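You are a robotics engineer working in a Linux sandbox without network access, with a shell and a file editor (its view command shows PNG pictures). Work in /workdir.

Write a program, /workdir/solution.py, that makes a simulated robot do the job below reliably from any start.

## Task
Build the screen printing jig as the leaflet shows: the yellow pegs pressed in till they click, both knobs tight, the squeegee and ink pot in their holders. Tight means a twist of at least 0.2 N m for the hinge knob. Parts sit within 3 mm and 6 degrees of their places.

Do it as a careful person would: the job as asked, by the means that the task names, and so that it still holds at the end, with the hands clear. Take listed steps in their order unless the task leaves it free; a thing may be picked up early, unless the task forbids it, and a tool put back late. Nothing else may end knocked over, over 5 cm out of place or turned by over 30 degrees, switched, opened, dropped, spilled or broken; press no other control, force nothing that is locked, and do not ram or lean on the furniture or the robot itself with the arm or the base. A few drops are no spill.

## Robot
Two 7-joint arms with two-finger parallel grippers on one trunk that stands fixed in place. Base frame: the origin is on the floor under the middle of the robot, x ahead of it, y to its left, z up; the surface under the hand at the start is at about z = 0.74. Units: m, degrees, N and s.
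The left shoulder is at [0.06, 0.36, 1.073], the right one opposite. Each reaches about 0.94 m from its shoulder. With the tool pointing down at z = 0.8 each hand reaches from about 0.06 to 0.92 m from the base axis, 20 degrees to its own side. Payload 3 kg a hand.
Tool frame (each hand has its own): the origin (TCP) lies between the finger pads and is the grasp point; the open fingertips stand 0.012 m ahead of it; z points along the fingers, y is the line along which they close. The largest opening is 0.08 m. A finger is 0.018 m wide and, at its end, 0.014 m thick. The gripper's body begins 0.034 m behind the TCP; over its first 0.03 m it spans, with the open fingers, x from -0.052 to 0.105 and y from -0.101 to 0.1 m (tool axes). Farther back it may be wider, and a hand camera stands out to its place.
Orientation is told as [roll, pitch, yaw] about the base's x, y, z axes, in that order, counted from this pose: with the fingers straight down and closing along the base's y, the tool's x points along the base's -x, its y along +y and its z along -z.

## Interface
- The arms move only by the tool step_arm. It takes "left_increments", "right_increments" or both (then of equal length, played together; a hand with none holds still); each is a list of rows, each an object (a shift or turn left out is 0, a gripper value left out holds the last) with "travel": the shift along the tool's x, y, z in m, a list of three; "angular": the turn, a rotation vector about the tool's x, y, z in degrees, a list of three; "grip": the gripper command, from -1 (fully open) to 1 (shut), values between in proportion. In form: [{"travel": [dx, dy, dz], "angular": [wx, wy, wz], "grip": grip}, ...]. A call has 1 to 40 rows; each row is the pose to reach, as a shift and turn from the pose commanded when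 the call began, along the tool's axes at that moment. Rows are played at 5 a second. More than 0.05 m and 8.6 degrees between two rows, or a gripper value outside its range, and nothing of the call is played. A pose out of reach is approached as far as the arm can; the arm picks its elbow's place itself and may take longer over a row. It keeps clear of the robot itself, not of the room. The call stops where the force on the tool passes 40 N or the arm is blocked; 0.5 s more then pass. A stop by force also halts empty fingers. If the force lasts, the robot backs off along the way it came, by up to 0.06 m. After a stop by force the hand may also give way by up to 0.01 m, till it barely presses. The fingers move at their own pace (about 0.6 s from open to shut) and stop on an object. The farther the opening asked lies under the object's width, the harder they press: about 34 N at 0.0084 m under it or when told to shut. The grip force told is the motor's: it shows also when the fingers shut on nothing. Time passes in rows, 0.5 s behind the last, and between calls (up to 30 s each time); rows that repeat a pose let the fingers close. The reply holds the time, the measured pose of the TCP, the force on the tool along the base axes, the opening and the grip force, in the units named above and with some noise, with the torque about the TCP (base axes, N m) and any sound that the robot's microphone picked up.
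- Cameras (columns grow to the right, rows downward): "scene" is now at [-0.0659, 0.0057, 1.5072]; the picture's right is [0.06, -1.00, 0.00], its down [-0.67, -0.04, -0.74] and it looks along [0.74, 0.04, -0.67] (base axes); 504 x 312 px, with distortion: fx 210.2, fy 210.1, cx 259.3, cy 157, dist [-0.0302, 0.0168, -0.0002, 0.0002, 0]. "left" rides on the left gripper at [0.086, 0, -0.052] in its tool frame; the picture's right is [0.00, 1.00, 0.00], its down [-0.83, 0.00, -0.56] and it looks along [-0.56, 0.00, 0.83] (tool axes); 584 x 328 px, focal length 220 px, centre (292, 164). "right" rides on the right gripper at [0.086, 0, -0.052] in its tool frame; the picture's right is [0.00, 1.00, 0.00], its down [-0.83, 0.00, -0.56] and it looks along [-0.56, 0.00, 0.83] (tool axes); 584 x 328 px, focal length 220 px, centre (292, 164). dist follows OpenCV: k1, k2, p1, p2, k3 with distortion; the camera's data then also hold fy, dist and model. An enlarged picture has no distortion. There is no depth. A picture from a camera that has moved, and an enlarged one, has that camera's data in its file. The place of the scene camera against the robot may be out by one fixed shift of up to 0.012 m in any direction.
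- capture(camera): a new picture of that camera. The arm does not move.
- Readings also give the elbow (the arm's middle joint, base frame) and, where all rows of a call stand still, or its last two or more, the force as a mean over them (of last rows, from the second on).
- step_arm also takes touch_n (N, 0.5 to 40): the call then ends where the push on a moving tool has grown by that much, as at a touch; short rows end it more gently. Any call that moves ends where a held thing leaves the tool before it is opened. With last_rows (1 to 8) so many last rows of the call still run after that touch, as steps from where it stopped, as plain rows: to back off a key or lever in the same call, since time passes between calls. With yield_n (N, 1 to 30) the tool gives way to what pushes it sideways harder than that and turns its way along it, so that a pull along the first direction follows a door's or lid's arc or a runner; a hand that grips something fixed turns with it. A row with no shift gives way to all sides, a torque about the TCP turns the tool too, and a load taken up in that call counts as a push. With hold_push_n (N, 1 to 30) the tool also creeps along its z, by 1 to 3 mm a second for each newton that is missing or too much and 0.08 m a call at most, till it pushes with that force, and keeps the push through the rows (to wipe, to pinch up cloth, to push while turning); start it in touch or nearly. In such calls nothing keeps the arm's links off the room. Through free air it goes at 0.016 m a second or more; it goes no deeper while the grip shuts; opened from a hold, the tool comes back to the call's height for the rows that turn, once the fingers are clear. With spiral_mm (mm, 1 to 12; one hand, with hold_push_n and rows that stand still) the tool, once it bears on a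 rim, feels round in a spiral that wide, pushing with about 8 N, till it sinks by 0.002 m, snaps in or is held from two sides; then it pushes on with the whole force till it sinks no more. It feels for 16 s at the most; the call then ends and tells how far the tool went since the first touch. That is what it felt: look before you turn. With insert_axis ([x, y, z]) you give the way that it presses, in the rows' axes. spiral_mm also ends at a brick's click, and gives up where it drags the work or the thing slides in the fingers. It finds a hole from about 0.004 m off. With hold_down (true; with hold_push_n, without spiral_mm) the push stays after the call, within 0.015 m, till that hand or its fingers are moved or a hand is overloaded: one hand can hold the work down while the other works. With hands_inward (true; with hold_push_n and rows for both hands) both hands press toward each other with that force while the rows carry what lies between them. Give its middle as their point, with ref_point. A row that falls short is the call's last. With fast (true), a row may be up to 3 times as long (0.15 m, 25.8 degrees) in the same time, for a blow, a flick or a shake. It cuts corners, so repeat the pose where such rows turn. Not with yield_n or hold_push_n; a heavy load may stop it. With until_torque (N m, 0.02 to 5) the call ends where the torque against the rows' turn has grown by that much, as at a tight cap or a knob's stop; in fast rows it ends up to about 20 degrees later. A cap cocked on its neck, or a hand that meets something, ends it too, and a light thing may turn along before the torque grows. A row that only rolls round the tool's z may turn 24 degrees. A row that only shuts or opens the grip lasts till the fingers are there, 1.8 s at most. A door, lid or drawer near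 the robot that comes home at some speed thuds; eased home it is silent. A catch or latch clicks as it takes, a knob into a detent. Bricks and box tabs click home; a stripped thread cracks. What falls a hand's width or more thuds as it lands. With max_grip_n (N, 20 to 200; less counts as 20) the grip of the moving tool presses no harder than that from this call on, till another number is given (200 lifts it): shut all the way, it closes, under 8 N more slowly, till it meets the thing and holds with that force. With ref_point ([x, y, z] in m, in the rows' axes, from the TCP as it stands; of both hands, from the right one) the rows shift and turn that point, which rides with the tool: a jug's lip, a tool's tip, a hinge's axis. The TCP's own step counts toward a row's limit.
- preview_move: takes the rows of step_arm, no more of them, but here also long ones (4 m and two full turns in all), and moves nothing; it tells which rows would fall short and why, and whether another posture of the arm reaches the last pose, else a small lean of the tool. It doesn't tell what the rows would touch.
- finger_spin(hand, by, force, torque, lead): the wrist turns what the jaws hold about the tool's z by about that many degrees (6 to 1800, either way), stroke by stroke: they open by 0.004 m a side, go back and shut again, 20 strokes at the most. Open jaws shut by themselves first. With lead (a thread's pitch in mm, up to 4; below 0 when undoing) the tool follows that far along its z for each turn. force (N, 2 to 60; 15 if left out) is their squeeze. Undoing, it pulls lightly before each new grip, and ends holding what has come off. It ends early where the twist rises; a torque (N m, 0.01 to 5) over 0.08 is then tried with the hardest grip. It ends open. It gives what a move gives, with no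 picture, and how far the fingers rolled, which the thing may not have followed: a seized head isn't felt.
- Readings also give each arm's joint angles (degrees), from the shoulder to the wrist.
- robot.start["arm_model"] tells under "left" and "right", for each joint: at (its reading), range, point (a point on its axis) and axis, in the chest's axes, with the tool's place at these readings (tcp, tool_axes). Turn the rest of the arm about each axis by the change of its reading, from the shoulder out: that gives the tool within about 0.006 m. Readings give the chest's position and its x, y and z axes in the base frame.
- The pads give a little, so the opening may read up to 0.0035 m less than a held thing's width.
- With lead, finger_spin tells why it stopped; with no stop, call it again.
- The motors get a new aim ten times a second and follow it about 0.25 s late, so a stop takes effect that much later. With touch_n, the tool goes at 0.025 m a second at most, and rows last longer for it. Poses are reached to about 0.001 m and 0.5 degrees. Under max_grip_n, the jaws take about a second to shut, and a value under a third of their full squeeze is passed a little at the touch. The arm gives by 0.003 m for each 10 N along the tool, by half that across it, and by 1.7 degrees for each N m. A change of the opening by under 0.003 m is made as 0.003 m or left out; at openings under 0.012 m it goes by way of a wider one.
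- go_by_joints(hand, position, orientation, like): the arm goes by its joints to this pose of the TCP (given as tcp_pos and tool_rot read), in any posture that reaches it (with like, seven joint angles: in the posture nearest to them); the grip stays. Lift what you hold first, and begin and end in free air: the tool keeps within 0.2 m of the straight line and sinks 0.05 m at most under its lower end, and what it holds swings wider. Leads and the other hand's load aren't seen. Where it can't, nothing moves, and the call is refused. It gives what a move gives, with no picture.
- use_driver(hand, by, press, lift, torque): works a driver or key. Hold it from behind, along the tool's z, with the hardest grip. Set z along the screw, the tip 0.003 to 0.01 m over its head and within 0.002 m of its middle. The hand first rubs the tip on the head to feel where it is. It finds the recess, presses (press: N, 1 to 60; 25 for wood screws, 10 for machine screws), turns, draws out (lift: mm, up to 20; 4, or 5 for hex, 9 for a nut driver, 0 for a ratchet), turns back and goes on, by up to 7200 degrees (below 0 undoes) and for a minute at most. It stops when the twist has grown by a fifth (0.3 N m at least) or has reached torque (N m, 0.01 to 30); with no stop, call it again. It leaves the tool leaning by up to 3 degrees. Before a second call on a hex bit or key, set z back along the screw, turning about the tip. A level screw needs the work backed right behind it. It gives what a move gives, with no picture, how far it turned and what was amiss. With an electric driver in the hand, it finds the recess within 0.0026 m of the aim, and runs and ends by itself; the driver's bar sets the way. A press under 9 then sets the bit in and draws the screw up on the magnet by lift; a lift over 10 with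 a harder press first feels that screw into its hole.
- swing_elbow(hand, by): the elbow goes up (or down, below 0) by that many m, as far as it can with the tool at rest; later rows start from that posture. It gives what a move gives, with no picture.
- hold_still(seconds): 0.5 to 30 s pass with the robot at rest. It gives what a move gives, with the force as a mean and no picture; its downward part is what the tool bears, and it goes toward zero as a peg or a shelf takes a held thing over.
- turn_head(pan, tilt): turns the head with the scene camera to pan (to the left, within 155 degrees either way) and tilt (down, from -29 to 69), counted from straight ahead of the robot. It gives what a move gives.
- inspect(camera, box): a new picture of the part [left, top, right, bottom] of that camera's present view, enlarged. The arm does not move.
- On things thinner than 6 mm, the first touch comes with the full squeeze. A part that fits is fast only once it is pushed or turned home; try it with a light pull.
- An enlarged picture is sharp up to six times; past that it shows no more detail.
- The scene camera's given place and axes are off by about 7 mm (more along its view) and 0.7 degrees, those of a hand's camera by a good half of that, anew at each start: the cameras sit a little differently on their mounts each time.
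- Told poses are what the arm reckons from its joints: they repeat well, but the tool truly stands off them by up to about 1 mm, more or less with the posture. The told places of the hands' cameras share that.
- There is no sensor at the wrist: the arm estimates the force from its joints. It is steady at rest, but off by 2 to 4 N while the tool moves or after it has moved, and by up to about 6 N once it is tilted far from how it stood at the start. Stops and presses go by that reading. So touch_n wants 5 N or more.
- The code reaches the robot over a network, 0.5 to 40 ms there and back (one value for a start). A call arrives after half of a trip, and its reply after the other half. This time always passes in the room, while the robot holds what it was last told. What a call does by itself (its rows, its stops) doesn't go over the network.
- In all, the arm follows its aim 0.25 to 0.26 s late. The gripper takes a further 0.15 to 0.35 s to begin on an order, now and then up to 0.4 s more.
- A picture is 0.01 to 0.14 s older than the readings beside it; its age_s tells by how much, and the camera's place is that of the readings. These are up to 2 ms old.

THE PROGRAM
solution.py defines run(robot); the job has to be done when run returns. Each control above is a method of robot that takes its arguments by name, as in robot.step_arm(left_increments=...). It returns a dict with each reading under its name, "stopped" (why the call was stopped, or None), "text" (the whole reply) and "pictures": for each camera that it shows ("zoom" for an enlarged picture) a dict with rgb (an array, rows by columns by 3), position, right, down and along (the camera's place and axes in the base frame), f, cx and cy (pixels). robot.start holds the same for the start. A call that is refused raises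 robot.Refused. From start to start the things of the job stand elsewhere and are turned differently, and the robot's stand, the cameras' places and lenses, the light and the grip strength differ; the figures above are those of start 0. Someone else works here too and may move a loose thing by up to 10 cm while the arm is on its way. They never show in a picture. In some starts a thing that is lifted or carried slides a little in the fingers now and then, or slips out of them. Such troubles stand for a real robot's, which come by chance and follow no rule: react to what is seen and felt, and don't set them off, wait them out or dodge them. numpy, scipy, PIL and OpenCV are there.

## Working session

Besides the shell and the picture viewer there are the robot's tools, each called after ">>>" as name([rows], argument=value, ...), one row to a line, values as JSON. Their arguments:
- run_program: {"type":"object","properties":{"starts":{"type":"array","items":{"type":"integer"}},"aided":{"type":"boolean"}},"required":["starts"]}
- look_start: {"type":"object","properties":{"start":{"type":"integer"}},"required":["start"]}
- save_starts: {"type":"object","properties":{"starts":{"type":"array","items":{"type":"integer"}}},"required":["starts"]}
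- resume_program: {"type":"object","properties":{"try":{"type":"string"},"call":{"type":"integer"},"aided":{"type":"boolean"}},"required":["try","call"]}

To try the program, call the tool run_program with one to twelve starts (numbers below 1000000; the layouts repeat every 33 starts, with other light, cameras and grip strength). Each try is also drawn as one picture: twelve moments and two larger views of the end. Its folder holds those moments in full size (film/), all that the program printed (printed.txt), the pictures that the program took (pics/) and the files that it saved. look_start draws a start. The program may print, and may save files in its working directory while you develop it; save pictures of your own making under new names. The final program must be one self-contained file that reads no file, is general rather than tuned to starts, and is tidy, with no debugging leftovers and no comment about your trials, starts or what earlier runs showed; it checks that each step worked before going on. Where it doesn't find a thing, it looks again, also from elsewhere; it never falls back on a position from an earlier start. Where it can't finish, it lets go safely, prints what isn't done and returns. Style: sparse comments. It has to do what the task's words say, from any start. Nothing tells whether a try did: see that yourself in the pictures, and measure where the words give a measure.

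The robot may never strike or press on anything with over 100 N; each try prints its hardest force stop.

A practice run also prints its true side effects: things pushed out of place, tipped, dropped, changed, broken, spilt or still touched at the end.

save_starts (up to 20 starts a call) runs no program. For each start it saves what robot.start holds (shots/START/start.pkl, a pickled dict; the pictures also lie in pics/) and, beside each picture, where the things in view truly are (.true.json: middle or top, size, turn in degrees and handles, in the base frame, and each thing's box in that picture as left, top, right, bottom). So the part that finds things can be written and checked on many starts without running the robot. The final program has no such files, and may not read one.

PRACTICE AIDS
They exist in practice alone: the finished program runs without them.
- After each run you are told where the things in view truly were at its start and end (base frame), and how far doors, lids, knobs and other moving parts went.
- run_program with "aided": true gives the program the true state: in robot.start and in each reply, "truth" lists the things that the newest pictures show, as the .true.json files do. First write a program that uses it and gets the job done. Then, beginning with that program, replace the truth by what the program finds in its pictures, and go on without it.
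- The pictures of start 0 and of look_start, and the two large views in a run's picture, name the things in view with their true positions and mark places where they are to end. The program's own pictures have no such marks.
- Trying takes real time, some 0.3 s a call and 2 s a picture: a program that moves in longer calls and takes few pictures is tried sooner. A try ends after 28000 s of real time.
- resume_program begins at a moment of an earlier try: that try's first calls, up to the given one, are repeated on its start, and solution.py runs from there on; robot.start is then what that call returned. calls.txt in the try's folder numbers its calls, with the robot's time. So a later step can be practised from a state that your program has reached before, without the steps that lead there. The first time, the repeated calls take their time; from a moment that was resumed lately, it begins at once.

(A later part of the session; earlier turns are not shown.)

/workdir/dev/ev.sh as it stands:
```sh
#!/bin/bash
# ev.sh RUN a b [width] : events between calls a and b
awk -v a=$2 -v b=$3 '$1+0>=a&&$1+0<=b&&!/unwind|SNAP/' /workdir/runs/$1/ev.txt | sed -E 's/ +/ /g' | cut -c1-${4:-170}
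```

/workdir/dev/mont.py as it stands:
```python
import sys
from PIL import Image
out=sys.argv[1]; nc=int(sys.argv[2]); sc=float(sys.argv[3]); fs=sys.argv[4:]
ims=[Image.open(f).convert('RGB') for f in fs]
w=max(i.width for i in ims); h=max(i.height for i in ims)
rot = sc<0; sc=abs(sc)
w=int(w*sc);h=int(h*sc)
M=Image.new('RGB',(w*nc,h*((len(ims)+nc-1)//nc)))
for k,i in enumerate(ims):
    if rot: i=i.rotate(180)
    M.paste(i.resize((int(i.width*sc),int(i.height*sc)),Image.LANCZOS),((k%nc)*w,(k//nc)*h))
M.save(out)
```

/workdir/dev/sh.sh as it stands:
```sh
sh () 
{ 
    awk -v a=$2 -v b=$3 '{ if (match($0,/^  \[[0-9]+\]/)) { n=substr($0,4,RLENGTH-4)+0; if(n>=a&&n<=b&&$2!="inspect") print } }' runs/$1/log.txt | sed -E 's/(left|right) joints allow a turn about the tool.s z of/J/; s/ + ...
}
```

```bash
cd /workdir && ls runs/015_start3/ov | tail -32 | tr '\n' ' '; python3 dev/mont.py /tmp/m.png 3 0.6 runs/015_start3/ov/0529_fail_tighten.jpg runs/015_start3/ov/0409_fail_follow_base.jpg runs/015_start3/ov/0444_base.jpg
```

```text
0519_base.jpg 0519_sits.jpg 0521_base.jpg 0529_base.jpg 0529_fail_tighten.jpg 0529_sits.jpg 0533_base.jpg 0535_base.jpg 0541_base.jpg 0541_fail_tighten.jpg 0541_sits.jpg 0545_base.jpg 0547_base.jpg 0553_base.jpg 0553_fail_tighten.jpg 0553_sits.jpg 0557_base.jpg 0559_base.jpg 0565_base.jpg 0565_fail_tighten.jpg 0565_sits.jpg 0569_base.jpg 0571_base.jpg 0577_base.jpg 0577_fail_tighten.jpg 0577_sits.jpg 0581_base.jpg 0583_base.jpg 0589_base.jpg 0589_fail_tighten.jpg 0589_sits.jpg 0593_base.jpg 
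```

View /tmp/m.png

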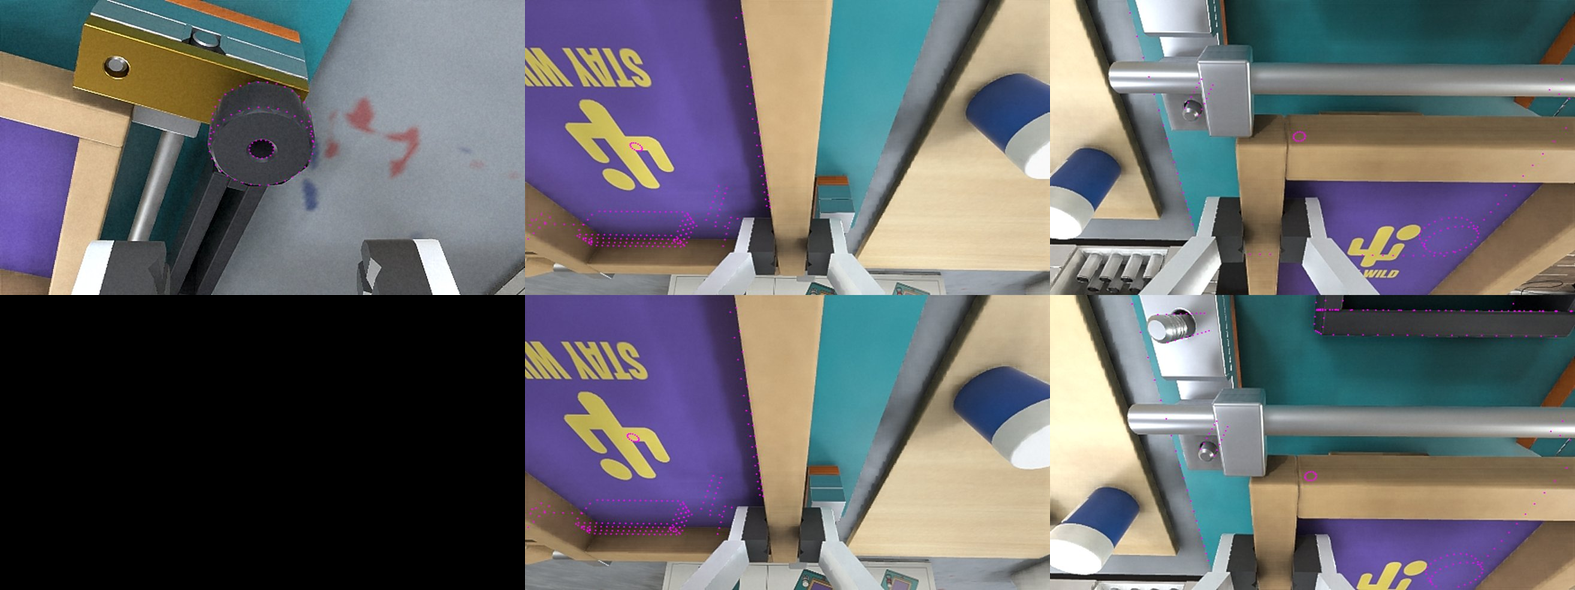

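```bash
cd /workdir && dev/ev.sh 015_start2 80 150; . dev/sh.sh; grep -n "hold_push" runs/015_start*/log.txt | sed -E 's/ +/ /g; s/runs.015_//; s/log.txt:[0-9]+://; s/T \[[^]]*\]//; s/ q[-0-9,]+//' | cut -c1-230
```

```text
83 t177 = follow_base base[690.4 -2.4 773.2] y0.3 t0.0 s0.89 e[0.4 -0.4 0.2] 
89 t192 = examine peg[721.6 -185.3 763.3] y-4.3 t0.1 s0.97 e[-0.4 -0.3 0.3] 
89 t192 > pick peg[721.6 -185.3 763.3] y-4.3 t0.1 s0.97 e[-0.4 -0.3 0.3] R seat c0.3 w14 tilt0 at[-0 0 25] z[0.0 0.0 -1.0]
94 t202 = grip w13.0 peg[721.4 -185.4 763.3] y-116.8 t0.2 s0.97 e[-0.6 -0.4 0.3] 
99 t208 = look_in_hand peg[707.4 34.7 784.3] y-112.4 t2.1 s0.79 e[-0.6 -0.3 0.3] in [-0.4 0.2 25.2][179.8 -0.0 3.0] 
99 t208 = follow_base base[690.0 -2.2 773.2] y0.2 t0.0 s0.73 e[0.0 -0.2 0.2] 
99 t208 = line_up [707.2 34.7 771.4] yaw68 tilt2 
102 t216 = press 28 heard: snap 
102 t216 = insert True off[0.3 0.6 -1.3] 
106 t218 = follow_base base[689.8 -2.2 773.2] y0.2 t0.0 s0.50 e[-0.2 -0.2 0.2] 
106 t218 = sits True peg[706.6 34.3 758.4] y-112.3 t0.1 s0.86 e[-0.4 -0.7 0.4] 
112 t232 = examine peg[721.5 -285.5 763.4] y-0.8 t0.1 s0.98 e[-0.5 -0.5 0.4] 
112 t232 > pick peg[721.5 -285.5 763.4] y-0.8 t0.1 s0.98 e[-0.5 -0.5 0.4] R seat c0.3 w14 tilt0 at[-0 0 25] z[0.0 0.0 -1.0]
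117 t242 = grip w13.0 peg[721.3 -285.4 763.4] y-135.8 t0.2 s0.96 e[0.3 -0.4 0.4] 
122 t248 = look_in_hand peg[626.9 33.9 785.9] y-134.7 t1.8 s0.69 e[-0.1 -0.1 -0.1] in [-0.7 -0.1 25.6][180.0 -0.0 2.6] 
122 t248 = follow_base base[690.2 -2.7 773.2] y0.2 t0.0 s0.85 e[0.2 -0.7 0.2] 
122 t248 = line_up [627.0 33.6 771.9] yaw45 tilt2 
125 t256 = press 28 stops so far: 1, the hardest at 40 N 
125 t256 = insert True off[1.9 2.1 1.6] 
127 t259 > press_home peg[629.0 35.7 759.9] y-134.7 t0.4 s1.00 e[1.0 0.7 -2.1] seat[-63 36 -9]
131 t274 ! press step_arm was refused: 33 is not a number from 1 to 30 base[690.2 -2.7 773.2] y0.2 t0.0 s0.85 e[0.2 -0.7 0.2]
131 t274 > recover 
136 t286 = follow_base base[690.5 -2.3 773.2] y0.3 t0.0 s0.83 e[0.5 -0.3 0.2] 
143 t301 = examine peg[628.6 34.3 761.9] y-134.2 t7.6 s0.96 e[0.6 -0.7 -0.1] 
143 t301 > press_home peg[628.6 34.3 761.9] y-134.2 t7.6 s0.96 e[0.6 -0.7 -0.1] seat[-63 36 -9]
146 t310 ! press step_arm was refused: 33 is not a number from 1 to 30 peg[629.1 34.9 761.9] y-135.6 t0.4 s0.76 e[1.1 -0.1 -0.1]
146 t310 > recover 
start0/ [104] t212(4.8) r step_a12 {'hold_push_n': 28} [688. 89.6 769.7] [-0.1 1.3 66.9] F [-12. -6.5 28. ]  w12.6 g34 heard: snap
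start0/ [160] t326(5.1) l step_a12 {'hold_push_n': 28} [607.2 88.2 767. ] [ 0.1 0.9 -90.7] F [-9.9 3.3 29.1]  w12.6 g34 heard: snap
start0/ [218] t449(17.8) r step_a12 {'hold_push_n': 8, 'spiral_mm': 3.5} [581.6 51.7 772.3] [ 0.6 0.9 44.8] F [-2.2 0. -0.4]  w13.3 g34 the right went: [0.0004, 0.0009, -0.0048] | stopped in row 12: SANK~meas
start0/ [219] t452(5.5) r step_a12 {'hold_push_n': 28} [582.1 52.4 767.3] [ 0.4 0.5 44.7] F [-13.3 -6.8 28.1]  w13.3 g33 heard: snap
start0/ [242] t494(5.3) r step_a12 {'hold_push_n': 14} [560.4 53.1 770.3] [-0.6 1.4 -0.8] F [-4.3 -5.5 13. ]  w14.3 g34 
start0/ [290] t578(4.9) l step_a12 {'hold_push_n': 14} [736.8 136. 770.5] [-0.6 -7.6 -0.7] F [-5.9 3.7 15.6]  w20.7 g34 
start11/ [102] t224(4.8) r step_a12 {'hold_push_n': 28} [684.5 -14.1 770.2] [0.2 1.8 0. ] F [-11. -7.3 28.5]  w12.9 g40 heard: snap
start11/ [154] t315(4.3) l step_a12 {'hold_push_n': 28} [604.3 -14.1 769.4] [ -0.1 0.7 -89.7] F [-10.9 8.7 27. ]  w12.6 g40 heard: snap | stops so far: 1, the hardest at 40 N
start11/ [209] t423(11.7) l step_a12 {'hold_push_n': 8, 'spiral_mm': 3.5} [579.1 -50.8 773.8] [ 0.2 0.6 -44.5] F [ 0.5 -1.1 0.1]  w12.9 g40 the left went: [-0.0003, -0.0007, -0.0037] | stops so far: 1, the hardest at 40 N | stoppe
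start11/ [210] t426(5.6) l step_a12 {'hold_push_n': 28} [579.8 -51.5 767.9] [ 0.2 0.2 -44.5] F [-7.7 6.9 28. ]  w12.9 g40 heard: snap | stops so far: 1, the hardest at 40 N
start11/ [233] t468(5.3) r step_a12 {'hold_push_n': 14} [560.2 -50.7 773. ] [0.3 1.6 0.1] F [-3.3 -3.7 13.5]  w14.3 g40 stops so far: 1, the hardest at 40 N
start11/ [240] t481(4.6) r step_a12 {'hold_push_n': 14} [558.9 -50.7 786.2] [ 0. 0. 74.8] F [-4.9 -1.7 13.6]  w0.0 g29 stops so far: 1, the hardest at 40 N
start11/ [348] t671(12.8) l step_a12 {'hold_push_n': 14} [742.4 35. 780.5] [0.1 2.4 0.4] F [-4. 0.5 13.5]  w21.8 g40 stops so far: 1, the hardest at 40 N
start11/ [370] t712(10.5) r step_a12 {'hold_push_n': 14} [ 742.7 -134.9 779.1] [ 0.3 -0.3 0.2] F [-8.7 -2.6 13.5]  w21.8 g40 stops so far: 1, the hardest at 40 N
start2/ [102] t216(4.7) r step_a12 {'hold_push_n': 28} [707.5 35.3 770.1] [-0.5 1.5 67.6] F [-12.2 -5.1 26.8]  w13.0 g33 heard: snap
start2/ [125] t256(4.3) r step_a12 {'hold_push_n': 28} [628.9 35.7 773.5] [-0.1 1.3 45.3] F [-6.9 -5.5 27.1]  w13.0 g33 stops so far: 1, the hardest at 40 N
start2/ reply = self.step([{}] * 12, hold_push_n=force, insert_axis=(-self.aim.R[2]).tolist(), **options)
start3/ [113] t217(5.0) l step_a12 {'hold_push_n': 28} [677.2 -65.4 770.2] [-0.1 0.2 23.2] F [-9.3 6.7 27.2]  w12.9 g40 heard: snap
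start3/ [151] t284(5.4) l step_a12 {'hold_push_n': 28} [598.9 -65.3 770.5] [-0.2 -0.2 23. ] F [-7.6 9.6 28.2]  w12.9 g40 heard: snap | stops so far: 1, the hardest at 40 N
start3/ [208] t399(4.9) r step_a12 {'hold_push_n': 28} [ 573.7 -101.7 770.8] [ 0.2 -7.1 45.3] F [-2. 1.7 27.8]  w12.9 g40 heard: snap | stops so far: 1, the hardest at 40 N
start3/ [297] t586(6.8) r step_a12 {'hold_push_n': 14} [ 728.1 -186.9 768.5] [ 0. -0.1 0.3] F [2.5 0.3 4.2]  w21.0 g40 stops so far: 1, the hardest at 40 N
start6/ [102] t207(4.6) r step_a12 {'hold_push_n': 28} [668.4 11.4 770.8] [-0.1 1.5 68. ] F [-12. -5.6 27.4]  w12.8 g42 heard: snap
start6/ [140] t274(5.7) l step_a12 {'hold_push_n': 28} [669.2 -72.8 770.7] [ 0.2 -6.3 -67.4] F [-9.6 4.5 28.2]  w12.8 g42 heard: snap
start6/ [197] t380(5.1) l step_a12 {'hold_push_n': 28} [ 708.7 -100.2 774.2] [ 0.6 -7.6 -44.9] F [ 2.2 -0.3 28.2]  w12.6 g42 stops so far: 1, the hardest at 40 N
start6/ reply = self.step([{}] * 12, hold_push_n=force, insert_axis=(-self.aim.R[2]).tolist(), **options)
start9/ [113] t221(10.0) l step_a12 {'hold_push_n': 8, 'spiral_mm': 3.5} [675.8 -65.4 773.6] [-0.7 2.1 22.8] F [1. 1.3 0.5]  w13.0 g28 the left went: [-0.0011, 0.0004, -0.0019] | stopped in row 12: SANK~meas
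start9/ [114] t223(2.2) l step_a12 {'hold_push_n': 28} [676.3 -65.2 768.7] [-0.6 2.2 22.8] F [-1.7 2.5 2.9]  w12.8 g28 heard: snap | stops so far: 1, the hardest at 43 N | stopped in row 5: the force on the tool passed its limit a
start9/ [169] t325(2.8) l step_a12 {'hold_push_n': 28} [597.5 -65.9 768.5] [-0.1 2.4 22.8] F [-0.8 0.6 1.2]  w13.2 g29 heard: snap | stops so far: 2, the hardest at 43 N | stopped in row 7: the force on the tool passed its limit a
start9/ [223] t428(3.2) l step_a12 {'hold_push_n': 28} [ 572.6 -103.6 768. ] [ 0. 2. -44.9] F [-0.5 0.6 1.4]  w13.2 g28 heard: snap | stops so far: 3, the hardest at 43 N | stopped in row 7: the force on the tool passed its limit 
start9/ [246] t468(5.6) r step_a12 {'hold_push_n': 14} [ 553.9 -101.8 773. ] [-0.5 1.7 0. ] F [-1.7 -2.5 13.3]  w14.5 g28 stops so far: 3, the hardest at 43 N
start9/ [342] t647(11.3) l step_a12 {'hold_push_n': 14} [735. -18.2 816.4] [ 0.6 0.8 -179.8] F [-6.1 1.2 14.3]  w22.0 g28 stops so far: 3, the hardest at 43 N
```

```bash
cd /workdir && . dev/sh.sh; sh 015_start2 100 104 200; echo; dev/ev.sh 015_start9 325 362 190; sh 015_start9 340 352 200; echo; dev/ev.sh 015_start11 156 186; dev/ev.sh 015_start11 225 262;  sh 015_start11 346 349 200
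```

```text
 [100] t209(1.7) r step_a4 [707.3 33.8 787.6] [-0.3 1.9 67.6] F [-1.7 0.8 0.4] T [ 0.12 -0.27 0.24] w13.0 g33 q34,61,-3,66,2,55,-36 
 [101] t213(4.4) r step_a20 {'touch_n': 6} [707.1 34.2 778.2] [-0.3 1.9 67.6] F [-1.3 0.6 1. ] T [-0.17 -0.16 0.04] w13.0 g33 q34,62,-3,65,2,55,-36 stopped in row 14: TOUCH~line
 [102] t216(4.7) r step_a12 {'hold_push_n': 28} [707.5 35.3 770.1] [-0.5 1.5 67.6] F [-12.2 -5.1 26.8] T [-0.14 -0.23 0.15] w13.0 g33 q33,63,-3,64,2,54,-36 heard: snap
 [103] t217(2.4) r step_a1 [707.4 35.3 770.1] [-0.5 1.5 67.6] F [-2.2 0.8 1. ] T [-0.11 -0.37 0.15] w23.8 g0 q33,63,-3,65,2,54,-36 
 [104] t218(0.8) r step_a7 [707.1 35. 767.7] [-0.4 1.5 67.6] F [-0.7 0.4 1.2] T [-0.01 -0.1 0.09] w23.8 g0 q33,63,-3,65,2,54,-36 stops so far: 1, the hardest at 40 N | stopped in row 2: the force on t

327 t621 = examine block[648.3 234.9 759.2] y59.1 t3.3 s0.74 e[1.3 -2.1 0.2] 
327 t621 > pick block[648.3 234.9 759.2] y59.1 t3.3 s0.74 e[1.3 -2.1 0.2] L seat c0.3 w22 tilt3 at[-0 0 18] z[0.0 0.0 -1.0]
333 t633 = grip w22.0 block[648.0 234.4 759.2] y-120.7 t2.3 s0.88 e[-0.0 -1.6 0.2] 
339 t639 = look_in_hand block[736.2 -17.0 832.6] y-179.6 t1.0 s0.74 e[-1.8 -1.0 0.6] in [-0.1 0.4 18.0][-0.1 179.6 1.1] 
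339 t639 = follow_base base[660.1 -102.9 774.1] y0.2 t0.0 s0.83 e[0.1 -0.9 1.1] 
339 t639 = line_up [734.8 -17.1 782.1] yaw-180 tilt1 
342 t647 = press 14 stops so far: 3, the hardest at 43 N 
342 t647 = insert True off[0.2 -1.1 34.3] 
346 t651 = follow_base base[660.2 -102.8 774.1] y0.1 t0.0 s0.82 e[0.2 -0.8 1.1] 
346 t651 = sits True block[734.9 -17.3 775.4] y-179.6 t0.2 s0.88 e[0.9 -1.3 1.4] 
352 t664 = examine block[630.8 -523.4 760.1] y33.6 t1.8 s0.76 e[-0.2 -1.4 1.1] 
352 t664 > pick block[630.8 -523.4 760.1] y33.6 t1.8 s0.76 e[-0.2 -1.4 1.1] R seat c0.1 w22 tilt2 at[-0 0 16] z[0.0 0.0 -1.0]
357 t674 = grip w22.0 block[631.2 -523.2 760.1] y33.6 t1.5 s0.89 e[0.2 -1.2 1.1] 
362 t680 = look_in_hand block[736.8 -188.1 834.1] y0.2 t0.6 s0.91 e[-0.2 -0.1 1.1] in [0.1 0.1 16.4][-0.0 180.0 -0.9] 
362 t680 = follow_base base[660.6 -101.8 774.1] y0.3 t0.0 s0.85 e[0.6 0.2 1.1] 
362 t680 = line_up [736.1 -186.4 780.5] yaw0 tilt1 
 [340] t641(3.3) l step_a4 [735.3 -17.1 829.2] [ 0.5 0.1 -180. ] F [ 0.6 -0.2 -1.4] T [ 0.18 0.03 -0.08] w22.0 g28 q15,62,24,62,-24,61,-141 stops so far: 3, the hardest at 43 N
 [341] t644(9.3) l step_a40 {'touch_n': 6} [735.4 -17.3 820.9] [ 0.6 0.5 -180. ] F [ 1.2 -0.2 -0.6] T [0.13 0.11 0. ] w22.0 g28 q15,62,24,62,-24,59,-141 stops so far: 3, the hardest at 43 N | stopped 
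 [342] t647(11.3) l step_a12 {'hold_push_n': 14} [735. -18.2 816.4] [ 0.6 0.8 -179.8] F [-6.1 1.2 14.3] T [ 0.2 -0.2 0.06] w22.0 g28 q15,63,24,62,-25,59,-141 stops so far: 3, the hardest at 43 N
 [343] t649(6.6) l step_a1 [734.8 -18.2 816.3] [ 0.6 0.8 -179.8] F [ 1.5 -0.6 -0.6] T [ 0.13 -0.02 -0.05] w33.0 g0 q15,63,24,62,-25,59,-140 stops so far: 3, the hardest at 43 N
 [344] t651(1.6) l step_a7 [734.9 -16.8 848.7] [ 0.6 0.3 -179.8] F [ 0.1 -0.5 -3.2] T [ 0.08 0.06 -0.15] w33.0 g0 q14,60,25,63,-24,62,-141 stops so far: 3, the hardest at 43 N
 [347] t657(4.4) l step_a25 [ 483.9 476. 1007.9] [ 0. 0.1 -15. ] F [ 1.2 -2.2 -1.6] T [ 0.43 -0.05 0.09] w33.0 g0 q-17,-14,2,144,1,50,-31 stops so far: 3, the hardest at 43 N
 [348] t658(0.8) l step_a3 [ 460.2 520.5 1020.2] [0. 0. 0.2] F [ 1.1 -2.3 -0.2] T [ 0.47 -0.08 -0.17] w33.0 g0 q-22,-16,-0,144,0,52,-22 stops so far: 3, the hardest at 43 N
 [349] t660(1.7) r step_a8 [ 633.6 -520.6 884. ] [-0.1 0.7 34. ] F [-1.4 -0.3 0. ] T [-0.02 -0.36 0.01] w79.9 g0 q8,25,-24,117,14,41,-59 stops so far: 3, the hardest at 43 N
 [351] t664(2.8) r step_a15 [ 631.7 -525.8 885.5] [ 0.3 0.7 -65.7] F [-0.1 -0.5 -0.6] T [-0.17 0.01 0.12] w79.9 g0 q23,30,-41,116,28,45,31 stops so far: 3, the hardest at 43 N

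158 t319 = follow_base base[667.3 -49.8 772.8] y0.1 t0.0 s0.76 e[0.3 1.2 -0.2] 
158 t319 = sits True peg[604.2 -13.5 758.7] y90.1 t0.2 s0.87 e[1.2 1.5 0.7] 
164 t333 = examine peg[680.2 -388.5 755.1] y-51.1 t89.9 s0.83 e[0.2 1.5 0.1] 
164 t333 > pick peg[680.2 -388.5 755.1] y-51.1 t89.9 s0.83 e[0.2 1.5 0.1] R set down c9.3 w24 tilt8 at[-12 -2 12] z[1.0 0.1 0.0]
169 t343 = grip w22.8 peg[679.8 -388.6 755.1] y-50.6 t90.2 s0.95 e[0.8 0.4 0.1] 
171 t345 > set_down R seat[-88 0 -9]
173 t355 = look_in_hand peg[681.7 -440.4 784.2] y10.8 t90.1 s0.87 e[-0.3 0.6 -0.8] in [-0.8 12.0 12.2][72.1 -64.1 63.3] 
181 t370 = examine peg[681.9 -440.5 755.0] y8.9 t90.0 s0.86 e[0.9 0.5 0.0] 
181 t370 > pick peg[681.9 -440.5 755.0] y8.9 t90.0 s0.86 e[0.9 0.5 0.0] R hand over c3.8 w7 tilt0 at[-7 0 -3] z[1.0 0.0 0.0]
186 t380 = grip w5.8 peg[681.7 -440.7 755.0] y8.8 t90.3 s0.90 e[0.7 0.3 0.0] 
225 t454 = grip w14.3 bumper[764.1 -306.0 760.9] y22.2 t0.4 s0.88 e[0.1 1.0 -0.1] 
230 t460 = look_in_hand bumper[559.9 -49.8 785.4] y0.2 t2.0 s0.87 e[0.9 0.2 -0.6] in [-0.3 0.1 24.8][-0.0 178.2 0.2] 
230 t460 = follow_base base[666.6 -50.6 772.8] y0.1 t0.0 s0.78 e[-0.4 0.4 -0.2] 
230 t460 = line_up [559.0 -51.1 770.6] yaw0 tilt2 
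233 t468 = press 14 stops so far: 1, the hardest at 40 N 
233 t468 = insert True off[1.2 0.4 2.4] 
237 t471 = follow_base base[666.9 -50.5 772.8] y0.1 t0.0 s0.81 e[-0.0 0.5 -0.2] 
237 t471 = sits False bumper[559.3 -50.4 761.5] y0.1 t0.3 s0.93 e[0.3 0.6 -0.5] 
237 t471 > press_home bumper[559.8 -50.5 761.2] y0.1 t0.2 s1.00 e[0.8 0.5 -0.8] seat[-108 0 -9]
240 t481 = press 14 stops so far: 1, the hardest at 40 N 
244 t484 = follow_base base[667.2 -50.5 772.8] y0.1 t0.0 s0.79 e[0.2 0.5 -0.2] 
244 t484 = sits True bumper[559.4 -50.4 760.4] y0.1 t2.0 s0.95 e[0.4 0.6 -0.6] 
250 t496 = examine platen[803.5 -371.2 754.9] y0.0 t0.3 s0.91 e[0.5 0.8 -0.1] 
250 t496 > pick platen[803.5 -371.2 754.9] y0.0 t0.3 s0.91 e[0.5 0.8 -0.1] R seat c0.3 w56 tilt0 at[14 0 15] z[0.0 0.0 -1.0]
252 t498 ! pick the platen is not where it was platen[803.2 -371.3 754.9] y179.8 t0.3 s0.00
252 t498 > recover 
256 t505 = follow_base base[667.1 -50.6 772.8] y0.2 t0.0 s0.84 e[0.1 0.4 -0.2] 
262 t517 = examine platen[822.5 -425.3 755.0] y1.7 t0.1 s0.82 e[0.5 0.7 -0.0] 
262 t517 > pick platen[822.5 -425.3 755.0] y1.7 t0.1 s0.82 e[0.5 0.7 -0.0] R seat c0.2 w56 tilt0 at[-0 0 15] z[0.0 0.0 -1.0]
 [346] t662(3.4) l step_a4 [741.7 35.9 827.2] [0.3 3.1 0.4] F [ 0.4 0.2 -1.7] T [-0.13 0.02 0.13] w21.8 g40 q26,57,-1,66,2,60,25 stops so far: 1, the hardest at 40 N
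 [347] t668(22.9) l step_a40 {'touch_n': 6} [742.2 35.8 805.5] [0.3 3.1 0.5] F [ 1.1 -0.5 -0.4] T [-0.05 0.13 0.07] w21.8 g40 q26,59,-1,65,2,59,25 stops so far: 1, the hardest at 40 N | stopped in row
 [348] t671(12.8) l step_a12 {'hold_push_n': 14} [742.4 35. 780.5] [0.1 2.4 0.4] F [-4. 0.5 13.5] T [ 0.13 -0.11 0.19] w21.8 g40 q26,62,-1,64,2,56,25 stops so far: 1, the hardest at 40 N
 [349] t673(5.6) l step_a1 [742.2 35. 780.5] [0.1 2.4 0.4] F [ 0.7 -0.6 0. ] T [0.09 0.13 0.17] w33.0 g0 q26,62,-1,65,2,56,25 stops so far: 1, the hardest at 40 N
```

```bash
cd /workdir && grep -h "passed its limit" runs/015_start*/log.txt | sed -E 's/ +/ /g' | cut -c1-420; . dev/sh.sh;  sh 015_start2 104 108 150; sh 015_start0 104 106 150; sh 015_start3 113 115 150; grep -n "!" runs/015_start11/ev.txt | head -3 | cut -c1-200
```

```text
 [104] t227(0.7) r step_a7 [684. -13.5 767.5] [0.1 1.8 0. ] F [-0.5 0.1 1.5] T [-0.17 -0.24 -0.12] w23.8 g0 q40,55,-14,82,17,47,20 stops so far: 1, the hardest at 40 N | stopped in row 2: the force on the tool passed its limit at 40 N (the readings are from after the stop)~meas
 [104] t218(0.8) r step_a7 [707.1 35. 767.7] [-0.4 1.5 67.6] F [-0.7 0.4 1.2] T [-0.01 -0.1 0.09] w23.8 g0 q33,63,-3,65,2,54,-36 stops so far: 1, the hardest at 40 N | stopped in row 2: the force on the tool passed its limit at 40 N (the readings are from after the stop)~meas
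 [115] t220(0.9) l step_a7 [677.4 -65.8 767.6] [ 0. 0. 23.2] F [0. 0. 0.4] T [ 0.01 0.05 -0.05] w23.8 g0 q37,60,-3,70,4,50,56 stops so far: 1, the hardest at 40 N | stopped in row 2: the force on the tool passed its limit at 40 N (the readings are from after the stop)~meas
 [142] t277(0.9) l step_a7 [669.2 -71.9 768.3] [ 0.1 -5.9 -67.4] F [-1.3 1.1 0.2] T [-0.39 -0.04 -0.15] w23.9 g0 q50,59,-20,77,30,44,-48 stops so far: 1, the hardest at 40 N | stopped in row 2: the force on the tool passed its limit at 40 N (the readings are from after the stop)~meas
 [114] t223(2.2) l step_a12 {'hold_push_n': 28} [676.3 -65.2 768.7] [-0.6 2.2 22.8] F [-1.7 2.5 2.9] T [0.05 0.24 0.18] w12.8 g28 q34,60,0,69,3,51,55 heard: snap | stops so far: 1, the hardest at 43 N | stopped in row 5: the force on the tool passed its limit at 43 N (the readings are from after the stop)~meas
## = press 28 heard: snap stops so far: 1, the hardest at 43 N stopped in row 5: the force on the tool passed its limit at 43 N (the readings are from after the stop)~meas 
 [169] t325(2.8) l step_a12 {'hold_push_n': 28} [597.5 -65.9 768.5] [-0.1 2.4 22.8] F [-0.8 0.6 1.2] T [ 0.13 0.19 -0.02] w13.2 g29 q32,49,7,91,-5,41,63 heard: snap | stops so far: 2, the hardest at 43 N | stopped in row 7: the force on the tool passed its limit at 40 N (the readings are from after the stop)~meas
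## = press 28 heard: snap stops so far: 2, the hardest at 43 N stopped in row 7: the force on the tool passed its limit at 40 N (the readings are from after the stop)~meas 
 [223] t428(3.2) l step_a12 {'hold_push_n': 28} [ 572.6 -103.6 768. ] [ 0. 2. -44.9] F [-0.5 0.6 1.4] T [-0.08 -0.06 0.15] w13.2 g28 q66,55,-28,87,32,48,-20 heard: snap | stops so far: 3, the hardest at 43 N | stopped in row 7: the force on the tool passed its limit at 40 N (the readings are from after the stop)~meas
## = press 28 heard: snap stops so far: 3, the hardest at 43 N stopped in row 7: the force on the tool passed its limit at 40 N (the readings are from after the stop)~meas 
 [104] t218(0.8) r step_a7 [707.1 35. 767.7] [-0.4 1.5 67.6] F [-0.7 0.4 1.2] T [-0.01 -0.1 0.09] w23.8 g0 q33,63,-3,65,2,54,-36 stops so far: 1, the 
 [107] t224(5.1) r step_a23 [ 459.8 -520.3 1019.7] [ 0. -0.3 0.1] F [-0.4 -0.3 0.7] T [ 0.06 -0.05 -0.01] w23.8 g0 q8,-19,-29,145,-11,52,-13 stops so 
 [108] t225(0.7) r go_by_0 [ 460. -520. 1019.4] [-0.1 -0.2 0.2] F [-0.5 -0.4 0.5] T [ 0.04 -0.06 0.02] w23.8 g0 q8,-19,-29,145,-11,52,-13 stops so far
 [104] t212(4.8) r step_a12 {'hold_push_n': 28} [688. 89.6 769.7] [-0.1 1.3 66.9] F [-12. -6.5 28. ] T [-0.06 0.17 0. ] w12.6 g34 q37,67,-2,56,1,58,-3
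 [105] t214(2.3) r step_a1 [687.8 89.6 769.7] [-0.1 1.3 66.9] F [-1.1 0.2 -0.2] T [-0.03 -0.04 0.02] w23.8 g0 q37,67,-2,57,1,57,-32 
 [106] t216(1.7) r step_a7 [687.7 88.2 792.9] [-0.3 1.7 66.9] F [-1. -1.2 -1.8] T [ 0.09 0. -0.17] w23.8 g0 q37,64,-2,59,1,59,-31 
 [113] t217(5.0) l step_a12 {'hold_push_n': 28} [677.2 -65.4 770.2] [-0.1 0.2 23.2] F [-9.3 6.7 27.2] T [ 0.34 0.19 -0.09] w12.9 g40 q37,60,-3,70,4,50
 [114] t219(2.8) l step_a1 [677.1 -65.3 770.1] [-0.1 0.2 23.2] F [ 0.8 -2.3 0.2] T [ 0.16 0.09 -0.12] w23.8 g0 q37,60,-3,70,4,50,56 
 [115] t220(0.9) l step_a7 [677.4 -65.8 767.6] [ 0. 0. 23.2] F [0. 0. 0.4] T [ 0.01 0.05 -0.05] w23.8 g0 q37,60,-3,70,4,50,56 stops so far: 1, the har
54:116 t248 ! pick something is in the way of the fingers at the peg peg[619.9 -437.5 755.0] y-7.4 t90.4 s0.92 e[-0.1 1.5 -0.0]
124:252 t498 ! pick the platen is not where it was platen[803.2 -371.3 754.9] y179.8 t0.3 s0.00
247:482 t1060 ! tighten the knob is not tight knob[763.7 36.6 800.0] y0.2 t0.0 s0.00 e[0.7 1.6 -0.0]
```

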